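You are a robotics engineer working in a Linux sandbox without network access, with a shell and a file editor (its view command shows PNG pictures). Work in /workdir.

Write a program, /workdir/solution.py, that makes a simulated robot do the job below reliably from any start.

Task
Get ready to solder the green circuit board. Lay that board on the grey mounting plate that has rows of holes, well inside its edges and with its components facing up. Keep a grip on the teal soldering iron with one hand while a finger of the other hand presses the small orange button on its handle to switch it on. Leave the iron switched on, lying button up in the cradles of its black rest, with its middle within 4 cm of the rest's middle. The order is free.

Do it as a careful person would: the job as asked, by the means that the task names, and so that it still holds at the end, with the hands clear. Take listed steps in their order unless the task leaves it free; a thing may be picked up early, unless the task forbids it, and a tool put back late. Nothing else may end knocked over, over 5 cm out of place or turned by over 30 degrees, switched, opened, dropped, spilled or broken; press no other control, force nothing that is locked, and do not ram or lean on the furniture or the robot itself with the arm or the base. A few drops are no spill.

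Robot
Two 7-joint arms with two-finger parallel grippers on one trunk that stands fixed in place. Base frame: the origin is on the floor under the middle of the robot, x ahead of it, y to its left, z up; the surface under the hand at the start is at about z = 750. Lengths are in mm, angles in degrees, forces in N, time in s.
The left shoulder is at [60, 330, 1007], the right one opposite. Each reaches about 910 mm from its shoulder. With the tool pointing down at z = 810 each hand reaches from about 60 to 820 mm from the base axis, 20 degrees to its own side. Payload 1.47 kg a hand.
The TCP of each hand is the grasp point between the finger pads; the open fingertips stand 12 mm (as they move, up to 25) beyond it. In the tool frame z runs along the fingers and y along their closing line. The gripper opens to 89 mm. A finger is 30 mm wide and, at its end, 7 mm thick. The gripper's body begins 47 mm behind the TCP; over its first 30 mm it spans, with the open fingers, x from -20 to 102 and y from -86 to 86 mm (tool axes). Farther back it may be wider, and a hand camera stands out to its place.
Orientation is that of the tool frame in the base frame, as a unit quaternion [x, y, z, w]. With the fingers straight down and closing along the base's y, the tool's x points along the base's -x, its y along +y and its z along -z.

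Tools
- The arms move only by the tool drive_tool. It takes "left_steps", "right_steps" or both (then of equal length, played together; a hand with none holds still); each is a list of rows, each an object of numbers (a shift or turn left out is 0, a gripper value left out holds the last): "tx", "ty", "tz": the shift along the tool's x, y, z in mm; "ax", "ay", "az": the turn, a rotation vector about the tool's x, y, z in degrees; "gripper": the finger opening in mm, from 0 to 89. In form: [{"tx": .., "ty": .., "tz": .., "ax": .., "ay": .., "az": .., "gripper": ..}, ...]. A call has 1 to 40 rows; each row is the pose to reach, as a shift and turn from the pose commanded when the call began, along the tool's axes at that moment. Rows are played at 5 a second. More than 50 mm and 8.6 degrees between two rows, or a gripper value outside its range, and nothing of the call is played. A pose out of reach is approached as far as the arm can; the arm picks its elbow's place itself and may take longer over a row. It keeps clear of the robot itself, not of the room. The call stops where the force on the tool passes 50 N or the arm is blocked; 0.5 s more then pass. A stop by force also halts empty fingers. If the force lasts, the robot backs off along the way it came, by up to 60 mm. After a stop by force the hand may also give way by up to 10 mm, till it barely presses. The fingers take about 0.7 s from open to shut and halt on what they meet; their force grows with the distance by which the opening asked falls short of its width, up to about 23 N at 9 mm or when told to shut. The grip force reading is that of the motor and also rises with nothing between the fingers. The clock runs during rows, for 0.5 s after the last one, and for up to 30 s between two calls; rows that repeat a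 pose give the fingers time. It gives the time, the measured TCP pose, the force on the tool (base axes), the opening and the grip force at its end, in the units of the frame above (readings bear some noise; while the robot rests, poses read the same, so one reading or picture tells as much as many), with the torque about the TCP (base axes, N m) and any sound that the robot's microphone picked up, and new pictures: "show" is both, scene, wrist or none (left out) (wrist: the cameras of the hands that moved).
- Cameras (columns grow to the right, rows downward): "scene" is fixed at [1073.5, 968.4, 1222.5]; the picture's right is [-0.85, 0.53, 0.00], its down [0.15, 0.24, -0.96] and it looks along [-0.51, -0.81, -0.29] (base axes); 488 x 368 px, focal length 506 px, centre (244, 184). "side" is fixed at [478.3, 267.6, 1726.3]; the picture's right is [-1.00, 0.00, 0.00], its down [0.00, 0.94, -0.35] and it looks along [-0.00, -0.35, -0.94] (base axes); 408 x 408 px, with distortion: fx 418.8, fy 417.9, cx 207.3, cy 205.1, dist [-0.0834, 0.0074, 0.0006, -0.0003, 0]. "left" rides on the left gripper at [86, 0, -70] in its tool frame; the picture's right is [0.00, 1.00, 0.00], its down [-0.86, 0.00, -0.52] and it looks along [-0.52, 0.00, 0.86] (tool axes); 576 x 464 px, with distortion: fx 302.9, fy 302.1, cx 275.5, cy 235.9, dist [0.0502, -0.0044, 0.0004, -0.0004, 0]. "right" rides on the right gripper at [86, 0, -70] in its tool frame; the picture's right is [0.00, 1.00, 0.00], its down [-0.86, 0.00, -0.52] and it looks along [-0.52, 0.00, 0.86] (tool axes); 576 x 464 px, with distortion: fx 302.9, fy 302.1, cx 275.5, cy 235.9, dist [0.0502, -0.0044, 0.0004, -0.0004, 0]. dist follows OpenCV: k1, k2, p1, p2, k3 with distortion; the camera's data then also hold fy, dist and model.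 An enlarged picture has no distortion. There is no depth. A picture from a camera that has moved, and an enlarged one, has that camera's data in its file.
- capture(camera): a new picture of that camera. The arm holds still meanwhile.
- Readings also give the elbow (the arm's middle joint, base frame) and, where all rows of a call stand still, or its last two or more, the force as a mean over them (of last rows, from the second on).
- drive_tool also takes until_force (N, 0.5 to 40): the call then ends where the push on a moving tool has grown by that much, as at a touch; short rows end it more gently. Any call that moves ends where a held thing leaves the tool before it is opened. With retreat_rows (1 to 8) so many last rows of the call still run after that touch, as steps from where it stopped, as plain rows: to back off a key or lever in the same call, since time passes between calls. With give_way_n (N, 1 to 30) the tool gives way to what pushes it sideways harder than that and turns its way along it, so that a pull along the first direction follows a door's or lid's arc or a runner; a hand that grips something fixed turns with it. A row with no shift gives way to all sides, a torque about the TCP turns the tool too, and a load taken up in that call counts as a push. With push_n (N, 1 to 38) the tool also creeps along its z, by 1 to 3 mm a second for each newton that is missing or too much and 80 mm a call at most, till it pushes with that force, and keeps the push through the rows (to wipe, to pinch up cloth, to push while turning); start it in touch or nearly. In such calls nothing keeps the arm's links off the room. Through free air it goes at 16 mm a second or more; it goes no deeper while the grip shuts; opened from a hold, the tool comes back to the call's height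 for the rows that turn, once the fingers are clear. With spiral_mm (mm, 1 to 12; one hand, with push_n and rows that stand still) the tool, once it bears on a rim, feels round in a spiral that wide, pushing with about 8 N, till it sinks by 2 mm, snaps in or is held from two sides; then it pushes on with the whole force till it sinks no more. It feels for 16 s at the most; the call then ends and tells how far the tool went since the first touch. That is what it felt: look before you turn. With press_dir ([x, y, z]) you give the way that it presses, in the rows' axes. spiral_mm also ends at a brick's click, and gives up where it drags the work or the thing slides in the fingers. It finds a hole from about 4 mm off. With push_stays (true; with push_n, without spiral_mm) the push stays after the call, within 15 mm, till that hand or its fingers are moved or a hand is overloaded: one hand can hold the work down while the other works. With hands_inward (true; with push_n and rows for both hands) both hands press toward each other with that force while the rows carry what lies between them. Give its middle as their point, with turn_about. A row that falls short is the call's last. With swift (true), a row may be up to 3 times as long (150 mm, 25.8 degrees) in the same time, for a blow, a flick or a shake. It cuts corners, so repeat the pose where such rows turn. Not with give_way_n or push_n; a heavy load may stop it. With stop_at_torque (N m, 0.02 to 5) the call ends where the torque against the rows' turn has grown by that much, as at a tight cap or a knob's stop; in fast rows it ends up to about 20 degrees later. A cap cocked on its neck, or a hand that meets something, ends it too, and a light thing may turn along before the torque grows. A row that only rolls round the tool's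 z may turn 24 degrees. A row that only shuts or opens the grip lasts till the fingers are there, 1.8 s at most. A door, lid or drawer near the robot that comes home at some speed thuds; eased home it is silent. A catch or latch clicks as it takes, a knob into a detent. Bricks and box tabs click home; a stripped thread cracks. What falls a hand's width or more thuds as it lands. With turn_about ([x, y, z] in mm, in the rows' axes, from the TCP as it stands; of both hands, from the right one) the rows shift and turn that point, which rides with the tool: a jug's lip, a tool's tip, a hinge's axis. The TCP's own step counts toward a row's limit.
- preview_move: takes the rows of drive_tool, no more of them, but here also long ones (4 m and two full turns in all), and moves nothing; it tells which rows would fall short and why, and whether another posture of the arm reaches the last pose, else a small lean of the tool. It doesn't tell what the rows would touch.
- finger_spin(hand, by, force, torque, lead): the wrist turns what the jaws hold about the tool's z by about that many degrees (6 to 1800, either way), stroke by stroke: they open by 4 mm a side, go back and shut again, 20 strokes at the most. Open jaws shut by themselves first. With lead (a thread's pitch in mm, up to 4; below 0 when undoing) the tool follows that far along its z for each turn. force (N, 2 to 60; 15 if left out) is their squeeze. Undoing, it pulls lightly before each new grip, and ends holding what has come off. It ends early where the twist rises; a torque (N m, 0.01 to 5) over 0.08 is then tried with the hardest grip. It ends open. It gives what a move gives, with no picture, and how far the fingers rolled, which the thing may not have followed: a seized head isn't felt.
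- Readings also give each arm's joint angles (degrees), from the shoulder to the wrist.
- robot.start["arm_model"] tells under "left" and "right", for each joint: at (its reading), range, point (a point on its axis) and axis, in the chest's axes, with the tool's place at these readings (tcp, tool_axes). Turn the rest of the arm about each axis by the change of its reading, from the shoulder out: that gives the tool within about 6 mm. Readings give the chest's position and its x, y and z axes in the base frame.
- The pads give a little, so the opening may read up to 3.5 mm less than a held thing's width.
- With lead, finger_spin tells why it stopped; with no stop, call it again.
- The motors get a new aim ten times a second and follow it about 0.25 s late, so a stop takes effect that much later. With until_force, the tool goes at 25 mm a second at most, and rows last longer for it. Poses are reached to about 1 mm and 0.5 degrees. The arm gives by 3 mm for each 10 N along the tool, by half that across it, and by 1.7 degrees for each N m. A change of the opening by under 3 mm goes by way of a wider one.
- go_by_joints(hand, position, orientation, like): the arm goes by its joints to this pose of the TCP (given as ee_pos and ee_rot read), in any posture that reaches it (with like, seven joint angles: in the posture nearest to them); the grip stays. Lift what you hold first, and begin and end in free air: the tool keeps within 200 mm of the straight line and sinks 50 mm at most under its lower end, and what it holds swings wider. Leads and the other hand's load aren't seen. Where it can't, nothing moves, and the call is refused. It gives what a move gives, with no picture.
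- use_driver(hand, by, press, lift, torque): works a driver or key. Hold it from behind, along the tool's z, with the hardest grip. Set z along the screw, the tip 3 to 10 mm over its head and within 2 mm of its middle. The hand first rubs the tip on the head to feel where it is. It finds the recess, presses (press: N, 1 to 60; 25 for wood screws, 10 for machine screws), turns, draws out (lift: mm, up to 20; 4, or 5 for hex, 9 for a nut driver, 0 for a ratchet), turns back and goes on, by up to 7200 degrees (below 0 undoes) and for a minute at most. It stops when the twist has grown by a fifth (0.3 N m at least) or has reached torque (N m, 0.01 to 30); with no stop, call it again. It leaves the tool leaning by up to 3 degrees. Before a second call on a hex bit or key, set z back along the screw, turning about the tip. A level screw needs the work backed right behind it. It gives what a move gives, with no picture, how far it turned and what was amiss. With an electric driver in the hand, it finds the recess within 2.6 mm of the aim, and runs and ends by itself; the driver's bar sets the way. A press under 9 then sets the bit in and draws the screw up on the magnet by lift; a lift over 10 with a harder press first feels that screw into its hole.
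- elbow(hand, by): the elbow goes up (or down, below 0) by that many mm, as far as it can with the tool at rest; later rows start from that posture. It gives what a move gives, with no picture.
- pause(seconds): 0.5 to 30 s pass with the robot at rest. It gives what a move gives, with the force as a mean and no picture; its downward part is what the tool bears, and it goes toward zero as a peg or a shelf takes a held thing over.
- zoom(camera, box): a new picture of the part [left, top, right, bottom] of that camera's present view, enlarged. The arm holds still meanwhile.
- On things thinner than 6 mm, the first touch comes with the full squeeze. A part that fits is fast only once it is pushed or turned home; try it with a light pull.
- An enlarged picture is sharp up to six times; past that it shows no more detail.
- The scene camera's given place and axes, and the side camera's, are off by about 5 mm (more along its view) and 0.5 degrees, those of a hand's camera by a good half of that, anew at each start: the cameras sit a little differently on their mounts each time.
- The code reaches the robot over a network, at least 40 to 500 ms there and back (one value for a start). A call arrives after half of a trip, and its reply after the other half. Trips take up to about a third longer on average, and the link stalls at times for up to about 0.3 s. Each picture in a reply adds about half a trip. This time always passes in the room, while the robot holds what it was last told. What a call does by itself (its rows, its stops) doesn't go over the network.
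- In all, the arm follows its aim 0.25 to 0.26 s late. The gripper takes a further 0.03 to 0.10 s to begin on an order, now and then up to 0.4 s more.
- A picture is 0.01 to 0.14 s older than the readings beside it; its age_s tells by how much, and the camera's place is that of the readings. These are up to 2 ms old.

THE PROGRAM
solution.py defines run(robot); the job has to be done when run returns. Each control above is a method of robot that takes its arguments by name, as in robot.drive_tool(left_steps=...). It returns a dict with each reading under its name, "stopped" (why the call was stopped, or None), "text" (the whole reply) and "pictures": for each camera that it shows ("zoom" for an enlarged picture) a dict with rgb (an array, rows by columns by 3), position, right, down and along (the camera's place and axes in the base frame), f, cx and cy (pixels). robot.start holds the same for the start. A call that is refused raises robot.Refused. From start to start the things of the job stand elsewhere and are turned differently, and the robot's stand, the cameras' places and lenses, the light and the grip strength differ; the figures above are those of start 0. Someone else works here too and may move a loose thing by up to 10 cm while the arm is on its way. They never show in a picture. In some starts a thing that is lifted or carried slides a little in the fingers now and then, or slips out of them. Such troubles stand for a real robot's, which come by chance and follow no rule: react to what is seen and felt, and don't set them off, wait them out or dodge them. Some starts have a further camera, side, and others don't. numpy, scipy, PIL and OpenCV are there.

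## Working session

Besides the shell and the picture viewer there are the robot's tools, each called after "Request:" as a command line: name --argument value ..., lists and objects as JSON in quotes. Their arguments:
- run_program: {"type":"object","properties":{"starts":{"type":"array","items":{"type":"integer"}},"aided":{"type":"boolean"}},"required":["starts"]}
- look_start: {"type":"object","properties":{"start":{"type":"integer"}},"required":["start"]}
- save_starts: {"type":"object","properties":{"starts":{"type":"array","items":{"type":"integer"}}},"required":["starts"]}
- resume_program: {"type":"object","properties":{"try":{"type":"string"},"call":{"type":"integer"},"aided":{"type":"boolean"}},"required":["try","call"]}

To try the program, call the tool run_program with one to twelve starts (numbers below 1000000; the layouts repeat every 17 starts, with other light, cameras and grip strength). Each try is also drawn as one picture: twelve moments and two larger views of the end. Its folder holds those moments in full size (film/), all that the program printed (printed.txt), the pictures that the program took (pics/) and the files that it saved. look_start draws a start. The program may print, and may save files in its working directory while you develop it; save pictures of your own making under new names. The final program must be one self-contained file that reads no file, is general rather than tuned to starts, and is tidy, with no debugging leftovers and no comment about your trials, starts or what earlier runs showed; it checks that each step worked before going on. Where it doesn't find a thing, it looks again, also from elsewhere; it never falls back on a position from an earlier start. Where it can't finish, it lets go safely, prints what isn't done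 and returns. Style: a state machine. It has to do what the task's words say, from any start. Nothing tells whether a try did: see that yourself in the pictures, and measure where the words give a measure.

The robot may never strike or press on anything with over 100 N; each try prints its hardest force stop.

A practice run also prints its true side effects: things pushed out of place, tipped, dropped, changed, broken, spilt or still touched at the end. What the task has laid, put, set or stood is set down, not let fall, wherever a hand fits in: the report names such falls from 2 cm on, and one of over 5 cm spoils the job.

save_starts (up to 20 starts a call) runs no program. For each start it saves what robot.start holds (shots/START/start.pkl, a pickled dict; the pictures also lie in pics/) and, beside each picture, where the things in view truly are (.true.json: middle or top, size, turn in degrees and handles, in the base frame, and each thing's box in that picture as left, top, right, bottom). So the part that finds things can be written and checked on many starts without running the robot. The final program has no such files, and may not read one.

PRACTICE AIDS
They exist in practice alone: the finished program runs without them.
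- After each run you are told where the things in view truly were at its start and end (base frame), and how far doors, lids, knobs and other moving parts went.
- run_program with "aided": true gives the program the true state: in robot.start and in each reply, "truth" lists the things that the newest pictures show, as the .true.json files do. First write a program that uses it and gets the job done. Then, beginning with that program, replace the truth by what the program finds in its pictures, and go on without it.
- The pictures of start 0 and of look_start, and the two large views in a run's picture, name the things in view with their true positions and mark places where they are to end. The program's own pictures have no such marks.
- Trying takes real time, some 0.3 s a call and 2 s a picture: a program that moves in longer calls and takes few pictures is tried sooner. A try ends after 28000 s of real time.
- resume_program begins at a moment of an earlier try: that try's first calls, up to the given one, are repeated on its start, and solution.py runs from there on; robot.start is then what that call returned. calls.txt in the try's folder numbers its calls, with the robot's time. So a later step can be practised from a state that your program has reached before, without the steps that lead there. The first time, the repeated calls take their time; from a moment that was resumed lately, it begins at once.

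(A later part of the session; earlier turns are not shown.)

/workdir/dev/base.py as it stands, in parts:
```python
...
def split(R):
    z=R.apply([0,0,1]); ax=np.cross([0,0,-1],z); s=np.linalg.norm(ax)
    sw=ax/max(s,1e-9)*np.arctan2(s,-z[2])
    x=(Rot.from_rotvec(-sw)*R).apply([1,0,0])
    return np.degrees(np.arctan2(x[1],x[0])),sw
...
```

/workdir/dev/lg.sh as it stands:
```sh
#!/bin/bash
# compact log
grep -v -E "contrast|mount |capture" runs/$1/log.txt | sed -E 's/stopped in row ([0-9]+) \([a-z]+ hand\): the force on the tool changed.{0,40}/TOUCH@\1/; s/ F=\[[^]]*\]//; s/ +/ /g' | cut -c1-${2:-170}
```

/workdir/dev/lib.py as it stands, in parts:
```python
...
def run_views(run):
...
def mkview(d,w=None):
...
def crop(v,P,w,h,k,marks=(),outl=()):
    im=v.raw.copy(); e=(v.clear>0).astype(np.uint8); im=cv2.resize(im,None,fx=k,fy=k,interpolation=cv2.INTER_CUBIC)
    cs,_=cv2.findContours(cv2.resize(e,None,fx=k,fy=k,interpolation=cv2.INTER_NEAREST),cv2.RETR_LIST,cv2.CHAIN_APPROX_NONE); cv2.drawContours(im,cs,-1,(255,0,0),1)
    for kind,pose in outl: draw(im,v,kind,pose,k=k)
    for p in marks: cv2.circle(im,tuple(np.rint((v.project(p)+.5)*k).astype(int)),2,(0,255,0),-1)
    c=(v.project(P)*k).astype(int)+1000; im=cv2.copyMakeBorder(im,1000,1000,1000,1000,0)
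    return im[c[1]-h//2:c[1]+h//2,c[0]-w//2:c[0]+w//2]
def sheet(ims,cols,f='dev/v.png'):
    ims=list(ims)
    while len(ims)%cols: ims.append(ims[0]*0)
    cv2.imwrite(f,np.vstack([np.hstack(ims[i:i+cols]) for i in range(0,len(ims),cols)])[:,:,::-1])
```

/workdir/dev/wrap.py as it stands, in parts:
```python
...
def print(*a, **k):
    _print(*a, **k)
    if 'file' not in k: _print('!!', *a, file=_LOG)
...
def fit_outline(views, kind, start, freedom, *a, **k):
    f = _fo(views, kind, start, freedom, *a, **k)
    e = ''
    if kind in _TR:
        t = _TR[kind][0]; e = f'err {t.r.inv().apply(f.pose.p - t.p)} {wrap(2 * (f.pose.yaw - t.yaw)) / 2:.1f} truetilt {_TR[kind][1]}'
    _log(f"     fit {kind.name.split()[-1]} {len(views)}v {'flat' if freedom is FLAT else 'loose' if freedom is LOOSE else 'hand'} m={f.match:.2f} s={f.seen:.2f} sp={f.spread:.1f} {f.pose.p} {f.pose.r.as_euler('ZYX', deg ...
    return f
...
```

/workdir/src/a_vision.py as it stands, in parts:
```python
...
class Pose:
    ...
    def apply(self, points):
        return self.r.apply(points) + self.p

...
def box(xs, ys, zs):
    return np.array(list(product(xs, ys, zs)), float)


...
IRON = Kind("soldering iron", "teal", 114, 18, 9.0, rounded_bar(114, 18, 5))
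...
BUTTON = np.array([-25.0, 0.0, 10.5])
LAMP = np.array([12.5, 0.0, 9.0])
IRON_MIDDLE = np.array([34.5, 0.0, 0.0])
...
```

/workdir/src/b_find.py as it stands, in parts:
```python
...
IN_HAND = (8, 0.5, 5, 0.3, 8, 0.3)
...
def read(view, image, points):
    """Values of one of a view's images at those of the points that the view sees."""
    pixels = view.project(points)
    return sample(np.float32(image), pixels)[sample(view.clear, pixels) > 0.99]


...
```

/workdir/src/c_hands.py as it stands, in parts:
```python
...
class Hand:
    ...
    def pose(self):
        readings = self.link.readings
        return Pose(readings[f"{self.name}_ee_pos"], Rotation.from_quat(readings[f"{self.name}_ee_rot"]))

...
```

```bash
cd /workdir && bash dev/lg.sh 011_start4 130 | grep -v "^ #" | head -60; echo; bash dev/lg.sh 011_start6 130 | grep -v "^ #" | head -60
```

```text
== SURVEY
 fit plate 1v flat m=1.00 s=0.74 sp=1.1 [770.8 102.8 766. ] [89.9 -0. 0. ] err [ 0.2 -5.2 -0. ] -0.1 truetilt 0
 fit rest 1v flat m=1.00 s=1.00 sp=0.8 [ 667.2 -157.3 754. ] [0.2 0. 0. ] err [-2.8 2.7 -0. ] 0.2 truetilt 0
 fit board 1v flat m=1.00 s=1.00 sp=0.5 [421.2 299.8 759. ] [107.8 -0. -0. ] err [1.3 1.5 0. ] -0.2 truetilt 0
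 fit iron 1v flat m=0.98 s=1.00 sp=0.6 [520.6 -7.7 759. ] [28.9 -0. 0. ] err [-0.9 2.9 0. ] -0.1 truetilt 0
== PICK_BOARD
 fit board 1v flat m=1.00 s=1.00 sp=0.3 [423.1 297.6 759. ] [107.8 -0. 0. ] err [-1.3 0.3 0. ] -0.2 truetilt 0
 fit board 1v flat m=0.00 s=1.00 sp=44.2 [423.1 297.6 759. ] [107.8 0. 0. ] err [-48.5 56.7 0. ] -12.2 truetilt 0
 fit board 1v loose m=0.00 s=1.00 sp=46.0 [423.1 297.6 759. ] [107.8 0. 0. ] err [-48.5 56.7 0. ] -12.2 truetilt 0
 fit board 1v flat m=1.00 s=0.55 sp=0.3 [447.7 366.9 759. ] [119.7 0. 0. ] err [-0.8 0.9 -0. ] -0.3 truetilt 0
!! PICK_BOARD: the circuit board isn't where it was
== RECOVER
== CHECK_BOARD
 fit plate 1v flat m=0.83 s=0.97 sp=0.5 [777. 101.6 766. ] [90.1 0. 0. ] err [ 1.4 1. -0. ] 0.1 truetilt 0
 fit board 1v flat m=0.00 s=0.00 sp=inf [447.7 366.9 759. ] [119.7 0. 0. ] err [-0.8 0.9 0. ] -0.3 truetilt 0
 fit board 1v loose m=0.00 s=0.00 sp=inf [447.7 366.9 759. ] [119.7 0. 0. ] err [-0.8 0.9 0. ] -0.3 truetilt 0
 fit board 1v flat m=1.00 s=1.00 sp=0.3 [448.8 367. 759. ] [119.8 -0. 0. ] err [-1.3 -0.2 0. ] -0.2 truetilt 0
== PICK_BOARD
 fit board 1v flat m=1.00 s=1.00 sp=0.3 [447.8 367.2 759. ] [119.7 -0. 0. ] err [-0.6 0.6 0. ] -0.3 truetilt 0
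 fit board 1v flat m=1.00 s=1.00 sp=0.2 [448. 367.3 759. ] [119.7 0. 0. ] err [-0.6 0.3 0. ] -0.3 truetilt 0
== LAY_BOARD
== CHECK_BOARD
 fit plate 1v flat m=0.93 s=0.97 sp=0.5 [776.8 101.6 766. ] [90. 0. 0.] err [ 1.4 0.8 -0. ] 0.0 truetilt 0
 fit board 1v flat m=0.73 s=1.00 sp=0.5 [777.8 100.8 775. ] [162.4 0. -0. ] err [-1.1 0.8 -0. ] 0.4 truetilt 0
 fit board 1v loose m=0.75 s=1.00 sp=3.3 [777.6 100.9 777.3] [162.4 0.5 1.6] err [-0.9 0.9 2.3] 0.4 truetilt 0
== PICK_IRON
 fit iron 1v flat m=0.97 s=1.00 sp=0.4 [524.2 -10. 759. ] [28.8 -0. 0. ] err [ 1.1 -0.9 -0. ] -0.2 truetilt 0
 fit iron 1v flat m=0.97 s=1.00 sp=0.4 [524.4 -9.9 759. ] [28.8 -0. -0. ] err [ 1.3 -0.9 -0. ] -0.2 truetilt 0
== SWITCH_ON
 fit iron 1v hand m=0.93 s=0.46 sp=1.6 [524.8 -13.9 800. ] [28.7 0.7 -0. ] err [-0.6 -1. -1. ] -0.3 truetilt 0
 fit iron 1v hand m=0.94 s=0.45 sp=1.3 [514.4 -32.8 799.8] [-89.7 -0.7 -0.2] err [ 1.3 -0.6 -1.2] 0.3 truetilt 1
 fit iron 2v hand m=0.92 s=0.47 sp=0.5 [514.6 -32.2 798.4] [-89.8 -0.8 -0.2] err [ 0.7 -0.4 -2.6] 0.2 truetilt 1
 fit iron 2v hand m=0.90 s=0.47 sp=0.5 [514.3 -32.3 796.7] [-89.9 -1.2 -0.1] err [ 0.8 -0.7 -3.3] 0.1 truetilt 1
 lamp_state True
== LAY_IRON
 fit iron 1v hand m=0.93 s=0.46 sp=1.8 [ 636.6 -159.2 796. ] [-0. 2.4 -0.3] err [-3.9 -1.2 -3. ] -0.0 truetilt 0
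 fit rest 1v flat m=1.00 s=0.68 sp=0.3 [ 670.3 -161.5 754. ] [0. 0. 0.] err [ 0.3 -1.5 -0. ] 0.0 truetilt 0
 fit iron 1v hand m=0.92 s=0.49 sp=1.6 [ 642.6 -162.6 797.4] [ 0.2 0.3 -0.1] err [-3.9 -1.6 -5.6] 0.2 truetilt 2
 fit rest 1v flat m=1.00 s=0.65 sp=0.3 [ 670.3 -161.9 754. ] [0. 0. 0.] err [ 0.3 -1.9 -0. ] 0.0 truetilt 0
== CHECK_IRON
 fit iron 1v flat m=1.00 s=1.00 sp=0.4 [ 650.2 -161.2 779. ] [ 0.2 -0. -0. ] err [ 1.7 -0.2 -0. ] 0.2 truetilt 0
 lamp_state True
 fit rest 1v flat m=1.00 s=0.75 sp=0.5 [ 671.1 -160.6 754. ] [0.1 0. 0. ] err [ 1.1 -0.6 -0. ] 0.1 truetilt 0
== FINISH

== SURVEY
 fit plate 1v flat m=1.00 s=0.82 sp=1.0 [724.5 153.1 766. ] [90. -0. -0.] err [-0.1 -1.5 0. ] -0.0 truetilt 0
 fit rest 1v flat m=1.00 s=1.00 sp=0.8 [ 620. -109. 754.] [-0.1 0. 0. ] err [ 0. 1. -0.] -0.1 truetilt 0
 fit board 1v flat m=1.00 s=1.00 sp=0.5 [494.7 310.7 759. ] [118.6 -0. -0. ] err [-0.7 0. 0. ] 0.6 truetilt 0
 fit iron 1v flat m=0.98 s=1.00 sp=0.7 [531.6 2. 759. ] [26.4 -0. 0. ] err [-0. -1. 0.] 0.4 truetilt 0
== PICK_BOARD
 fit board 1v flat m=1.00 s=1.00 sp=0.3 [495. 309.4 759. ] [118.5 0. -0. ] err [ 0.5 -0.2 -0. ] 0.5 truetilt 0
 fit board 1v flat m=1.00 s=1.00 sp=0.2 [494.9 309.4 759. ] [118.5 0. 0. ] err [ 0.5 -0.4 -0. ] 0.5 truetilt 0
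== LAY_BOARD
== CHECK_BOARD
 fit plate 1v flat m=0.79 s=0.98 sp=0.5 [726.5 153.4 766. ] [90.1 0. 0. ] err [-0.4 0.5 -0. ] 0.1 truetilt 0
 fit board 1v flat m=1.00 s=1.00 sp=0.4 [725.3 153.7 775. ] [165.3 -0. 0. ] err [ 0.3 -0.2 -0. ] 0.3 truetilt 0
== PICK_IRON
== SHIFT_IRON
 fit iron 1v flat m=1.00 s=1.00 sp=0.3 [532.5 1.1 759. ] [-153.6 0. 0. ] err [-0.4 0.2 -0. ] 0.4 truetilt 0
 fit iron 1v flat m=0.99 s=1.00 sp=0.3 [532.4 1. 759. ] [-153.6 0. 0. ] err [-0.3 0.3 -0. ] 0.4 truetilt 0
== PICK_IRON
== SHIFT_IRON
 fit iron 1v flat m=0.98 s=1.00 sp=0.4 [462.9 49.5 759. ] [-89.7 0. 0. ] err [ 1. -0.1 0. ] 0.3 truetilt 0
 fit iron 1v flat m=0.97 s=1.00 sp=0.4 [462.7 49.4 759. ] [-89.7 0. -0. ] err [ 1.1 -0.3 0. ] 0.3 truetilt 0
== PICK_IRON
 fit iron 1v flat m=0.98 s=1.00 sp=0.4 [463.4 49.1 759. ] [-90.2 -0. -0. ] err [ 2.4 -0.6 -0. ] -0.2 truetilt 0
 fit iron 1v flat m=0.98 s=1.00 sp=0.4 [463.4 49. 759. ] [-90.2 -0. -0. ] err [ 2.5 -0.6 -0. ] -0.2 truetilt 0
== SWITCH_ON
 fit iron 1v hand m=0.96 s=0.44 sp=1.7 [463.5 50.9 797.8] [-90.4 -0.2 -0.2] err [ 0.6 -1.1 -1.2] 0.6 truetilt 0
 fit iron 1v hand m=0.96 s=0.47 sp=1.6 [464. 50.3 798.8] [-90. 0.3 0.1] err [ 0.2 -0. -1.2] -0.0 truetilt 0
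 fit iron 2v hand m=0.97 s=0.48 sp=0.4 [464. 50. 798.7] [-90.1 0.1 0.1] err [ 0.5 0. -1.3] -0.1 truetilt 0
 fit iron 2v hand m=0.96 s=0.48 sp=0.6 [463.2 49.9 796.4] [-90.1 0.1 0.1] err [ 0.6 -0.8 -2.6] -0.1 truetilt 0
 lamp_state True
== LAY_IRON
 fit iron 1v hand m=0.95 s=0.51 sp=2.1 [ 589. -109. 797.1] [ 0. 1.3 -0.4] err [-3.5 -0. -3.9] 0.0 truetilt 1
 fit rest 1v flat m=1.00 s=0.68 sp=0.3 [ 619.9 -110.3 754. ] [-0.2 0. 0. ] err [-0.1 -0.3 -0. ] -0.2 truetilt 0
 fit iron 1v hand m=0.95 s=0.52 sp=2.0 [ 591.5 -110.7 799.5] [ 0.1 0.6 -0.4] err [-5. 0.3 -5.5] 0.1 truetilt 2
 fit rest 1v flat m=1.00 s=0.66 sp=0.3 [ 619.6 -110.3 753.9] [-0. 0. 0.] err [-0.4 -0.3 -0.1] -0.0 truetilt 0
== CHECK_IRON
 fit iron 1v flat m=1.00 s=1.00 sp=0.3 [ 599.2 -110.2 778.9] [-0. 0. 0.] err [ 0.7 0.8 -0.1] -0.0 truetilt 0
 lamp_state True
 fit rest 1v flat m=1.00 s=0.80 sp=0.4 [ 621.3 -109.2 753.9] [-0. 0. 0.] err [ 1.3 0.8 -0.1] -0.0 truetilt 0
== FINISH
```

```bash
cd /workdir && cat > dev/t8.py <<'E'
exec(open('dev/lib.py').read())
D=run_views(sys.argv[1]); ims=[]
for n,d in D.items():
    if d['hand']=='right' and d.get('load_pose'):
        v=mkview(d); st=v.load
        f=fit_outline([v],IRON,st,IN_HAND)
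        tr={t['name']:t for t in d['truth']}
        b=tr.get('soldering iron button',{}).get('centre'); c=tr['soldering iron']['centre']
        print(n,'start',st.p.round(1),'fit',f.pose.p.round(1),f.pose.r.as_euler('ZYX',degrees=True).round(1),'btn',f.pose.apply(BUTTON).round(1),b,'mid',f.pose.apply(IRON_MIDDLE).round(1),c,tr['soldering iron'].get('tilt'),d['mount'].round(1))
        k=4; im=crop(v,f.pose.apply([18,0,0]),350,800,k,[f.pose.apply(LAMP),f.pose.apply(BUTTON)],[(IRON,f.pose)])
        ims.append(im)
sheet(ims[:5],5)
E
python3 dev/t8.py 011_start6
```

```text
55 start [461.8  49.5 798.9] fit [463.5  51.2 797.5] [-90.4  -0.   -0.1] btn [463.7  76.2 808. ] [464.0, 77.0, 809.0] mid [463.2  16.7 797.6] [464.0, 17.0, 799.0] 0 [ 2.6  1.1 -4.4]
57 start [463.2  49.5 799.5] fit [464.   50.3 798.8] [-90.1   0.3   0. ] btn [464.   75.3 809.4] [464.0, 75.0, 810.0] mid [464.   15.8 798.6] [464.0, 16.0, 800.0] 0 [ 2.6  1.1 -4.4]
61 start [463.9  50.3 798.5] fit [463.9  50.4 798.6] [-90.    0.3   0. ] btn [464.   75.4 809.2] [464.0, 75.0, 810.0] mid [463.9  15.9 798.4] [464.0, 16.0, 800.0] 0 [ 2.6  1.1 -4.4]
67 start [462.7  49.7 797.5] fit [463.1  49.9 797.2] [-90.   -0.    0.1] btn [463.1  74.9 807.7] [464.0, 75.0, 809.0] mid [463.1  15.4 797.2] [464.0, 16.0, 799.0] 0 [ 2.6  1.1 -4.4]
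71 start [ 592.7 -109.6  798.8] fit [ 588.9 -109.1  797.1] [ 0.   1.3 -0.3] btn [ 564.2 -109.   808.1] [568.0, -109.0, 811.0] mid [ 623.4 -109.   796.3] [627.0, -109.0, 801.0] 1 [ 2.6  1.1 -4.4]
73 start [ 591.9 -111.3  800.1] fit [ 591.6 -110.7  799.5] [ 0.1  0.6 -0.3] btn [ 566.7 -110.7  810.3] [571.0, -111.0, 814.0] mid [ 626.1 -110.7  799.2] [631.0, -111.0, 805.0] 2 [ 2.6  1.1 -4.4]
```

View /workdir/dev/v.png

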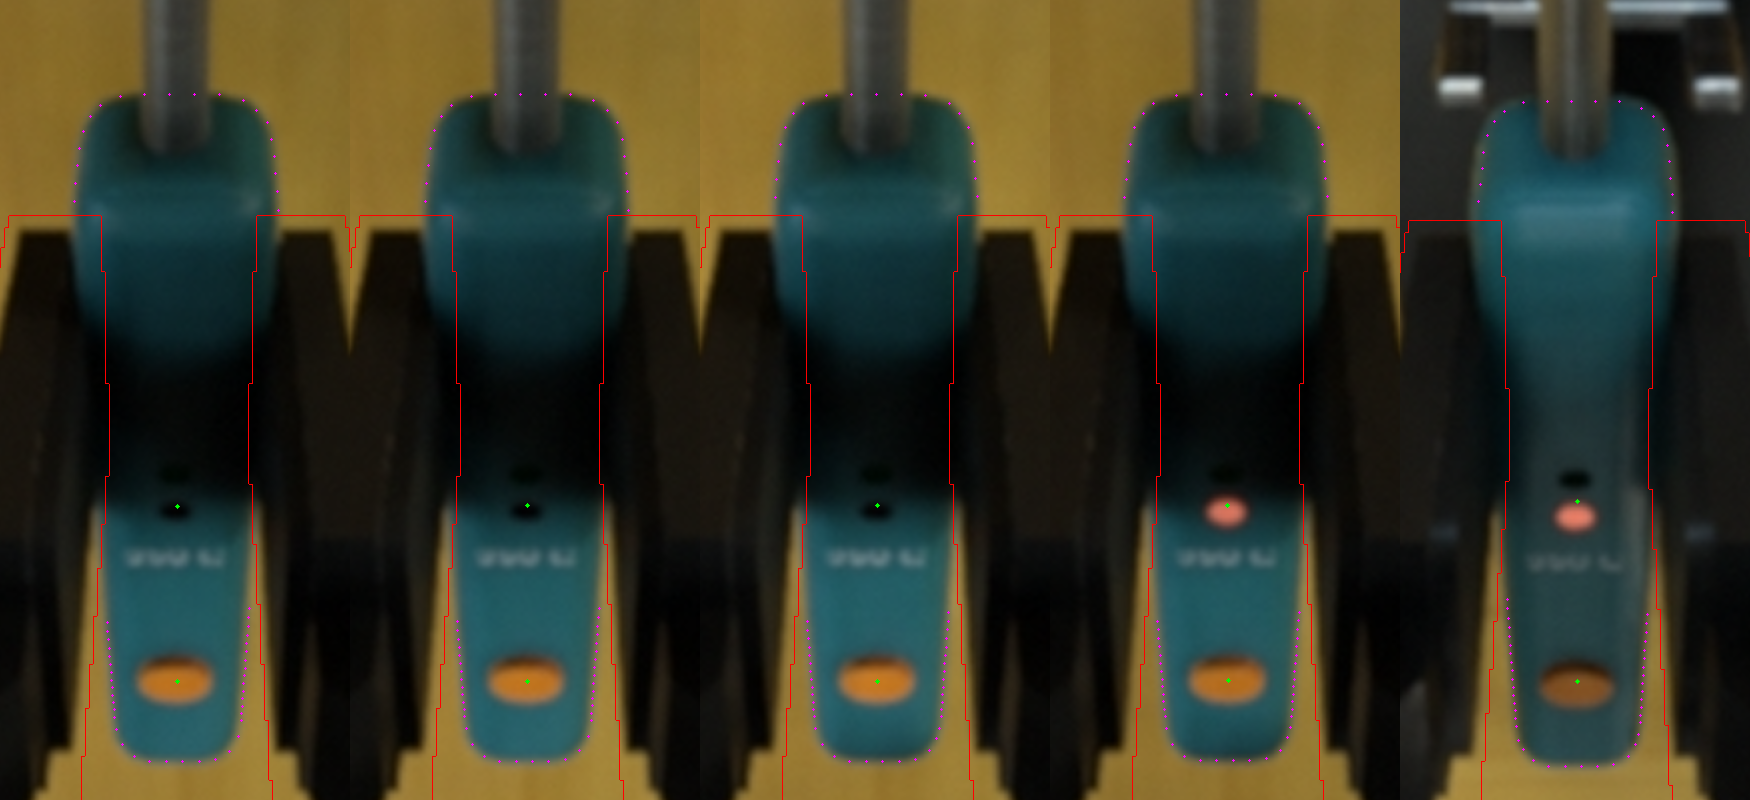

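```bash
cd /workdir && cat > dev/t9.py <<'E'
exec(open('dev/lib.py').read())
import re
rows=[]
for run in sorted(os.listdir('runs')):
    if not run.startswith(('010','011')): continue
    D=run_views(run); log=open(f'runs/{run}/log.txt').read().split('\n')
    clicks=[int(re.search(r'#(\d+)',l).group(1)) for l in log if 'click' in l]
    for n,d in D.items():
        if d['hand']=='right' and d.get('load_pose'):
            v=mkview(d); st=v.load
            tr={t['name']:t for t in d['truth']}
            if 'soldering iron button' not in tr or 'soldering iron' not in tr: continue
            b=np.array(tr['soldering iron button']['centre']); c=np.array(tr['soldering iron']['centre'])
            out=[]; nw=v.not_wood.copy()
            for clip in (9,0.15,0.1):
                v.not_wood=np.minimum(nw,clip)
                f=fit_outline([v],IRON,st,IN_HAND)
                e=f.pose.r.inv().apply((f.pose.apply(IRON_MIDDLE)-c+f.pose.apply((-25,0,9.7))-b)/2)
                pe=np.degrees(((f.pose.apply(IRON_MIDDLE)-c)[2]-(f.pose.apply((-25,0,9.7))-b)[2])/59.5)
                out+= [e[0],e[2],pe,f.match]
            strip=f.pose.apply(LAMP+box(np.arange(-9,9.1,.5),np.arange(-3,3.1,.5),(0,)))
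            w=np.sort(read(v,v.rgb[...,0]-v.rgb[...,1],strip)); r=np.sort(read(v,v.redness,strip))
            lit=sum(k<n for k in clicks)%2
            over=abs(f.pose.yaw)<10 and f.pose.p[0]>520
            rows.append([over]+out)
            print(run[4:],n,'R' if over else ' ',np.round(out,1),'lit',lit,len(w),w[-12].round(),np.median(w).round(),r[-12].round(2))
A=np.array(rows,float)
for o in (0,1): print(o,A[A[:,0]==o,1:].mean(0).round(2),A[A[:,0]==o,1:].std(0).round(2))
E
python3 dev/t9.py
```

```text
start0 27   [ 1.  -1.1  0.3  0.9  1.  -1.1  0.3  0.9  1.1 -1.   0.3  0.9] lit 0 481 -6.0 -27.0 -0.27
start0 29   [ 0.4 -1.5  0.   0.9  0.3 -1.5 -0.   0.9  0.4 -1.4 -0.   1. ] lit 0 481 -5.0 -20.0 -0.22
start0 33   [ 0.1 -1.5 -0.   1.   0.2 -1.4  0.   1.   0.2 -1.4  0.1  1. ] lit 0 481 -4.0 -19.0 -0.21
start0 39   [-0.3 -1.6 -0.   1.  -0.2 -1.6 -0.   1.  -0.1 -1.5  0.1  1. ] lit 1 481 124.0 -8.0 0.59
start0 43 R [-2.2 -3.3 -0.9  0.9 -2.2 -3.3 -0.9  0.9 -1.4 -2.6 -0.5  0.9] lit 1 481 108.0 -15.0 0.55
start0 45 R [-0.9 -2.3 -1.2  0.9 -0.9 -2.3 -1.2  0.9 -0.7 -2.3 -1.3  0.9] lit 1 481 110.0 -16.0 0.56
start1 61   [ 0.3 -1.3 -0.2  0.9  0.4 -1.2 -0.1  0.9  0.5 -1.1 -0.1  0.9] lit 0 481 -2.0 -17.0 -0.1
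start1 63   [ 0.3 -1.6 -0.8  1.   0.3 -1.7 -0.8  1.   0.4 -1.5 -0.8  1. ] lit 0 481 -2.0 -19.0 -0.08
start1 67   [ 0.2 -1.6 -0.8  1.   0.3 -1.6 -0.8  1.   0.4 -1.5 -0.7  1. ] lit 0 481 -1.0 -19.0 -0.07
start1 73   [ 0.4 -1.8 -0.4  1.   0.4 -1.7 -0.4  1.   0.6 -1.6 -0.3  0.9] lit 1 481 -2.0 -19.0 -0.1
start1 79   [ 0.4 -1.3 -0.4  0.9  0.4 -1.3 -0.4  1.   0.5 -1.2 -0.3  1. ] lit 0 481 85.0 -7.0 0.46
start1 83 R [-2.5 -3.5 -0.6  0.9 -2.5 -3.5 -0.6  0.9 -2.6 -3.5 -0.6  0.9] lit 0 481 76.0 -11.0 0.41
start1 85 R [-2.8 -4.  -0.8  0.9 -2.8 -4.  -0.8  0.9 -2.8 -4.  -0.8  0.9] lit 0 481 78.0 -10.0 0.41
start2 27   [ 0.2 -0.5  0.1  0.9  0.4 -0.3  0.1  0.9  0.7  0.1  0.1  0.9] lit 0 481 -2.0 -20.0 -0.08
start2 29   [-0.1 -1.6 -0.2  0.9 -0.  -1.5 -0.2  0.9  0.1 -1.4 -0.2  0.9] lit 0 481 -0.0 -13.0 -0.01
start2 33   [ 0.1 -1.2 -0.1  1.   0.  -1.2 -0.1  1.   0.2 -1.  -0.   1. ] lit 0 481 -0.0 -14.0 -0.01
start2 39   [ 0.  -1.4 -0.9  1.   0.1 -1.3 -0.8  1.   0.2 -1.2 -0.8  1. ] lit 1 481 120.0 -4.0 0.61
start2 43 R [-0.8 -0.9 -0.3  0.8 -0.7 -0.8 -0.2  0.8 -0.4 -0.6 -0.1  0.8] lit 1 481 106.0 -12.0 0.57
start2 45 R [-3.5 -3.7 -1.7  1.  -3.5 -3.7 -1.7  1.  -2.4 -2.7 -1.1  1. ] lit 1 481 106.0 -12.0 0.56
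start3 27   [ 1.  -1.1  0.1  0.8  1.  -1.1  0.1  0.8  1.  -1.   0.1  0.8] lit 0 481 -4.0 -25.0 -0.19
start3 29   [ 0.8 -1.6  0.1  1.   0.9 -1.6  0.1  1.   1.2 -1.3  0.2  1. ] lit 0 481 1.0 -12.0 0.08
start3 33   [ 1.6 -1.1  0.1  1.   1.7 -1.1  0.1  1.   1.9 -0.8  0.3  1. ] lit 0 481 2.0 -11.0 0.14
start3 39   [ 1.  -1.3 -0.   1.   1.1 -1.2  0.   1.   1.4 -1.   0.1  1. ] lit 1 481 115.0 -4.0 0.6
start3 43 R [-0.8 -3.9 -1.   1.  -0.7 -3.8 -0.9  1.   0.1 -3.2 -0.6  1. ] lit 1 481 106.0 -9.0 0.59
start3 45 R [-1.3 -3.5 -0.8  1.  -1.2 -3.4 -0.8  1.  -0.5 -2.8 -0.4  1. ] lit 1 481 113.0 -9.0 0.62
start4 39   [-0.4 -0.8 -0.2  0.9 -0.4 -0.8 -0.2  0.9 -0.3 -0.7 -0.2  0.9] lit 0 481 2.0 -9.0 0.11
start4 41   [ 1.1 -0.7  0.1  0.9  1.2 -0.6  0.1  0.9  1.2 -0.5  0.1  0.9] lit 0 481 3.0 -14.0 0.14
start4 45   [ 1.2 -0.8  0.1  0.9  1.1 -0.8  0.1  0.9  1.2 -0.7  0.1  0.9] lit 0 481 3.0 -14.0 0.18
start4 51   [ 1.1 -1.5  0.4  0.9  1.1 -1.5  0.4  0.9  1.2 -1.3  0.4  0.9] lit 1 481 124.0 -5.0 0.62
start4 55 R [-2.  -2.7 -0.4  0.9 -2.  -2.6 -0.4  0.9 -1.4 -2.   0.1  0.9] lit 1 481 111.0 -14.0 0.56
start4 57 R [-1.5 -2.6 -0.7  0.9 -1.5 -2.6 -0.7  0.9 -0.9 -2.  -0.4  0.9] lit 1 481 109.0 -15.0 0.55
start5 61   [ 1.7 -0.5  0.8  0.9  1.8 -0.3  0.9  0.9  2.2  0.   1.1  0.9] lit 0 481 -8.0 -35.0 -0.22
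start5 64   [-0.5 -0.8  0.2  1.  -0.5 -0.8  0.1  1.  -0.3 -0.7  0.2  1. ] lit 0 481 0.0 -14.0 0.04
start5 68   [-0.7 -1.   0.1  1.  -0.7 -1.   0.1  1.  -0.5 -0.9  0.1  1. ] lit 0 481 1.0 -14.0 0.09
start5 74   [-0.3 -0.8 -0.   1.  -0.3 -0.8 -0.   1.  -0.2 -0.7 -0.   1. ] lit 1 481 68.0 -4.0 0.38
start5 80   [-0.7 -1.1  0.3  1.  -0.7 -1.1  0.3  1.  -0.6 -1.   0.4  1. ] lit 0 481 68.0 -3.0 0.38
start5 86   [-0.  -0.6 -0.1  1.  -0.  -0.6 -0.2  1.   0.1 -0.5 -0.1  1. ] lit 1 481 68.0 -3.0 0.38
start5 92   [-0.8 -0.8  0.3  1.  -0.8 -0.8  0.3  1.  -0.8 -0.8  0.3  1. ] lit 0 481 67.0 -3.0 0.38
start5 116   [-0.4 -0.9 -0.9  0.7 -0.4 -0.9 -0.9  0.7 -0.2 -0.7 -0.9  0.7] lit 1 481 65.0 -7.0 0.36
start5 118 R [-1.7 -2.8 -1.2  0.9 -1.8 -2.9 -1.3  0.9 -1.7 -2.9 -1.3  1. ] lit 1 481 67.0 -15.0 0.37
start6 55   [ 0.6 -1.6  0.3  1.   0.6 -1.5  0.3  1.   0.7 -1.4  0.3  1. ] lit 0 481 -3.0 -16.0 -0.18
start6 57   [-0.  -1.4  0.   1.  -0.  -1.4  0.   1.   0.2 -1.1  0.   1. ] lit 0 481 -3.0 -17.0 -0.18
start6 61   [-0.1 -1.6 -0.   1.  -0.1 -1.5  0.   0.9  0.2 -1.3  0.1  1. ] lit 0 481 -4.0 -17.0 -0.24
start6 67   [ 0.3 -1.9  0.3  1.   0.4 -1.9  0.3  0.9  0.6 -1.7  0.4  1. ] lit 1 481 124.0 -5.0 0.65
start6 71 R [-3.6 -4.3 -1.   1.  -3.4 -4.  -0.9  1.  -2.9 -3.9 -0.9  0.9] lit 1 481 111.0 -10.0 0.63
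start6 73 R [-4.6 -5.2 -1.3  1.  -4.4 -5.  -1.1  1.  -3.5 -4.3 -0.8  1. ] lit 1 481 111.0 -10.0 0.62
start7 28   [ 1.8 -0.3  0.2  1.   1.8 -0.3  0.2  1.   1.9 -0.2  0.2  1. ] lit 0 481 -2.0 -25.0 -0.09
start7 31   [ 1.2 -1.   0.3  1.   1.2 -0.9  0.3  1.   1.3 -0.8  0.3  1. ] lit 0 481 3.0 -13.0 0.22
start7 35   [ 1.3 -0.4  0.2  1.   1.3 -0.4  0.2  1.   1.4 -0.3  0.2  1. ] lit 0 481 2.0 -13.0 0.12
start7 41   [ 0.6 -0.8 -0.4  1.   0.6 -0.7 -0.4  1.   0.7 -0.6 -0.3  1. ] lit 1 481 2.0 -12.0 0.16
start7 47   [ 0.5 -0.8 -0.1  1.   0.6 -0.7 -0.   1.   0.7 -0.6  0.1  1. ] lit 0 481 90.0 -5.0 0.49
start7 52 R [ 0.1 -2.2 -0.6  0.9 -0.  -2.3 -0.7  0.9  0.3 -2.2 -0.7  0.9] lit 0 481 77.0 -16.0 0.45
start7 54 R [-0.1 -2.2 -1.   0.9 -0.1 -2.2 -1.1  0.9  0.2 -2.1 -1.1  0.9] lit 0 481 80.0 -16.0 0.47
start8 33   [ 1.3 -0.6 -0.5  0.6  1.3 -0.6 -0.5  0.6  1.5 -0.5 -0.4  0.7] lit 0 481 1.0 -11.0 0.1
start8 35   [ 2.  -1.2 -0.4  0.9  2.  -1.2 -0.4  0.9  2.1 -1.  -0.4  0.9] lit 0 481 2.0 -11.0 0.15
start8 39   [ 2.  -1.1 -0.3  0.9  2.  -1.1 -0.3  0.9  2.1 -1.  -0.2  0.9] lit 0 481 1.0 -11.0 0.09
start8 45   [ 1.8 -0.7  0.7  0.9  1.8 -0.7  0.7  0.9  2.  -0.6  0.7  0.9] lit 1 481 66.0 -5.0 0.41
start8 49 R [-0.5 -2.6 -1.   1.  -0.4 -2.5 -1.   1.   0.6 -1.7 -0.6  1. ] lit 1 481 73.0 -12.0 0.41
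start8 51 R [-0.3 -2.6 -1.6  1.  -0.1 -2.4 -1.5  1.   0.4 -2.1 -1.4  1. ] lit 1 481 71.0 -12.0 0.41
0 [ 0.53 -1.11 -0.04  0.94  0.55 -1.09 -0.03  0.94  0.7  -0.93  0.01  0.94] [0.77 0.41 0.37 0.06 0.77 0.42 0.38 0.06 0.78 0.43 0.38 0.06]
1 [-1.72 -3.07 -0.95  0.92 -1.67 -3.02 -0.93  0.92 -1.14 -2.65 -0.74  0.92] [1.3  0.97 0.37 0.04 1.28 0.93 0.37 0.03 1.27 0.91 0.4  0.03]
```

```bash
cd /workdir && for r in 010_start0 011_start{1,2,3,4,5,6,7,8}; do echo $r; grep -E "click|lamp_state|n=2[0-9] .* (3|4.5|6) " runs/$r/log.txt | sed -E 's/stopped in row ([0-9]+) \([a-z]+ hand\): the force on the tool changed.{0,32}/TOUCH@\1/' | cut -c1-150; done
```

```text
010_start0
  #35 t=69 left n=23 [461.1, -29.8, 829.3] j7=-40.2 w=0.0 F=[-0.1, 0.1, 1.1] 3 TOUCH@18eard: click
      lamp_state True
      lamp_state True
011_start1
      lamp_state False
  #69 t=114 left n=23 [413.2, 49.1, 828.5] j7=22.4 w=0.2 F=[0.4, -0.6, -0.2] 3 TOUCH@17eard: click, click, click
      lamp_state False
      lamp_state None
  #75 t=122 left n=24 [412.7, 49.0, 826.4] j7=21.9 w=0.2 F=[0.2, 0.6, 0.3] 3 TOUCH@16eard: click
      lamp_state True
      lamp_state True
011_start2
  #35 t=68 left n=23 [463.5, 8.3, 828.5] j7=-43.4 w=0.2 F=[-0.4, 0.2, 1.1] 3 TOUCH@16eard: click
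      lamp_state True
      lamp_state True
011_start3
  #35 t=75 left n=23 [464.8, 88.9, 829.8] j7=-4.9 w=0.0 F=[0.3, 0.6, 1.7] 3 TOUCH@15eard: click
      lamp_state True
      lamp_state True
011_start4
  #47 t=95 left n=23 [515.1, 5.9, 828.7] j7=18.0 w=0.0 F=[0.3, 0.0, 1.1] 3 TOUCH@14eard: click
      lamp_state True
      lamp_state True
011_start5
      lamp_state False
  #70 t=132 left n=23 [465.2, 89.0, 823.8] j7=7.0 w=0.1 F=[0.6, -0.4, 1.3] 3 TOUCH@15eard: click
      lamp_state False
      lamp_state None
  #76 t=141 left n=23 [464.1, 89.3, 822.5] j7=6.7 w=0.1 F=[0.6, -1.3, 2.0] 3 TOUCH@15eard: click
      lamp_state False
      lamp_state None
  #82 t=150 left n=23 [463.7, 88.7, 820.6] j7=6.5 w=0.1 F=[0.3, 0.8, 1.7] 4.5 TOUCH@17eard: click, click
      lamp_state False
      lamp_state None
  #88 t=160 left n=23 [463.5, 88.1, 818.1] j7=6.2 w=0.1 F=[0.6, -0.1, 1.1] 4.5 TOUCH@18eard: click
      lamp_state False
      lamp_state None
  #94 t=170 left n=23 [463.3, 88.4, 814.8] j7=5.3 w=0.1 F=[0.2, 0.5, 1.8] 6 TOUCH@20eard: click, click
      lamp_state True
      lamp_state True
      lamp_state True
011_start6
  #63 t=127 left n=23 [463.8, 89.0, 828.4] j7=-47.6 w=0.1 F=[-0.3, -1.2, 1.7] 3 TOUCH@16eard: click
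      lamp_state True
      lamp_state True
011_start7
  #37 t=75 left n=24 [515.9, -28.7, 828.2] j7=8.6 w=0.1 F=[0.7, -0.6, 0.2] 3 TOUCH@19eard: click, click
      lamp_state False
      lamp_state None
  #43 t=83 left n=23 [516.0, -29.7, 826.3] j7=8.7 w=0.1 F=[0.5, 0.0, 0.2] 3 TOUCH@18eard: click
      lamp_state True
      lamp_state True
011_start8
  #41 t=78 left n=23 [410.7, 10.5, 829.4] j7=-43.3 w=0.0 F=[0.7, -0.1, 0.3] 3 TOUCH@17eard: click
      lamp_state True
      lamp_state True
```

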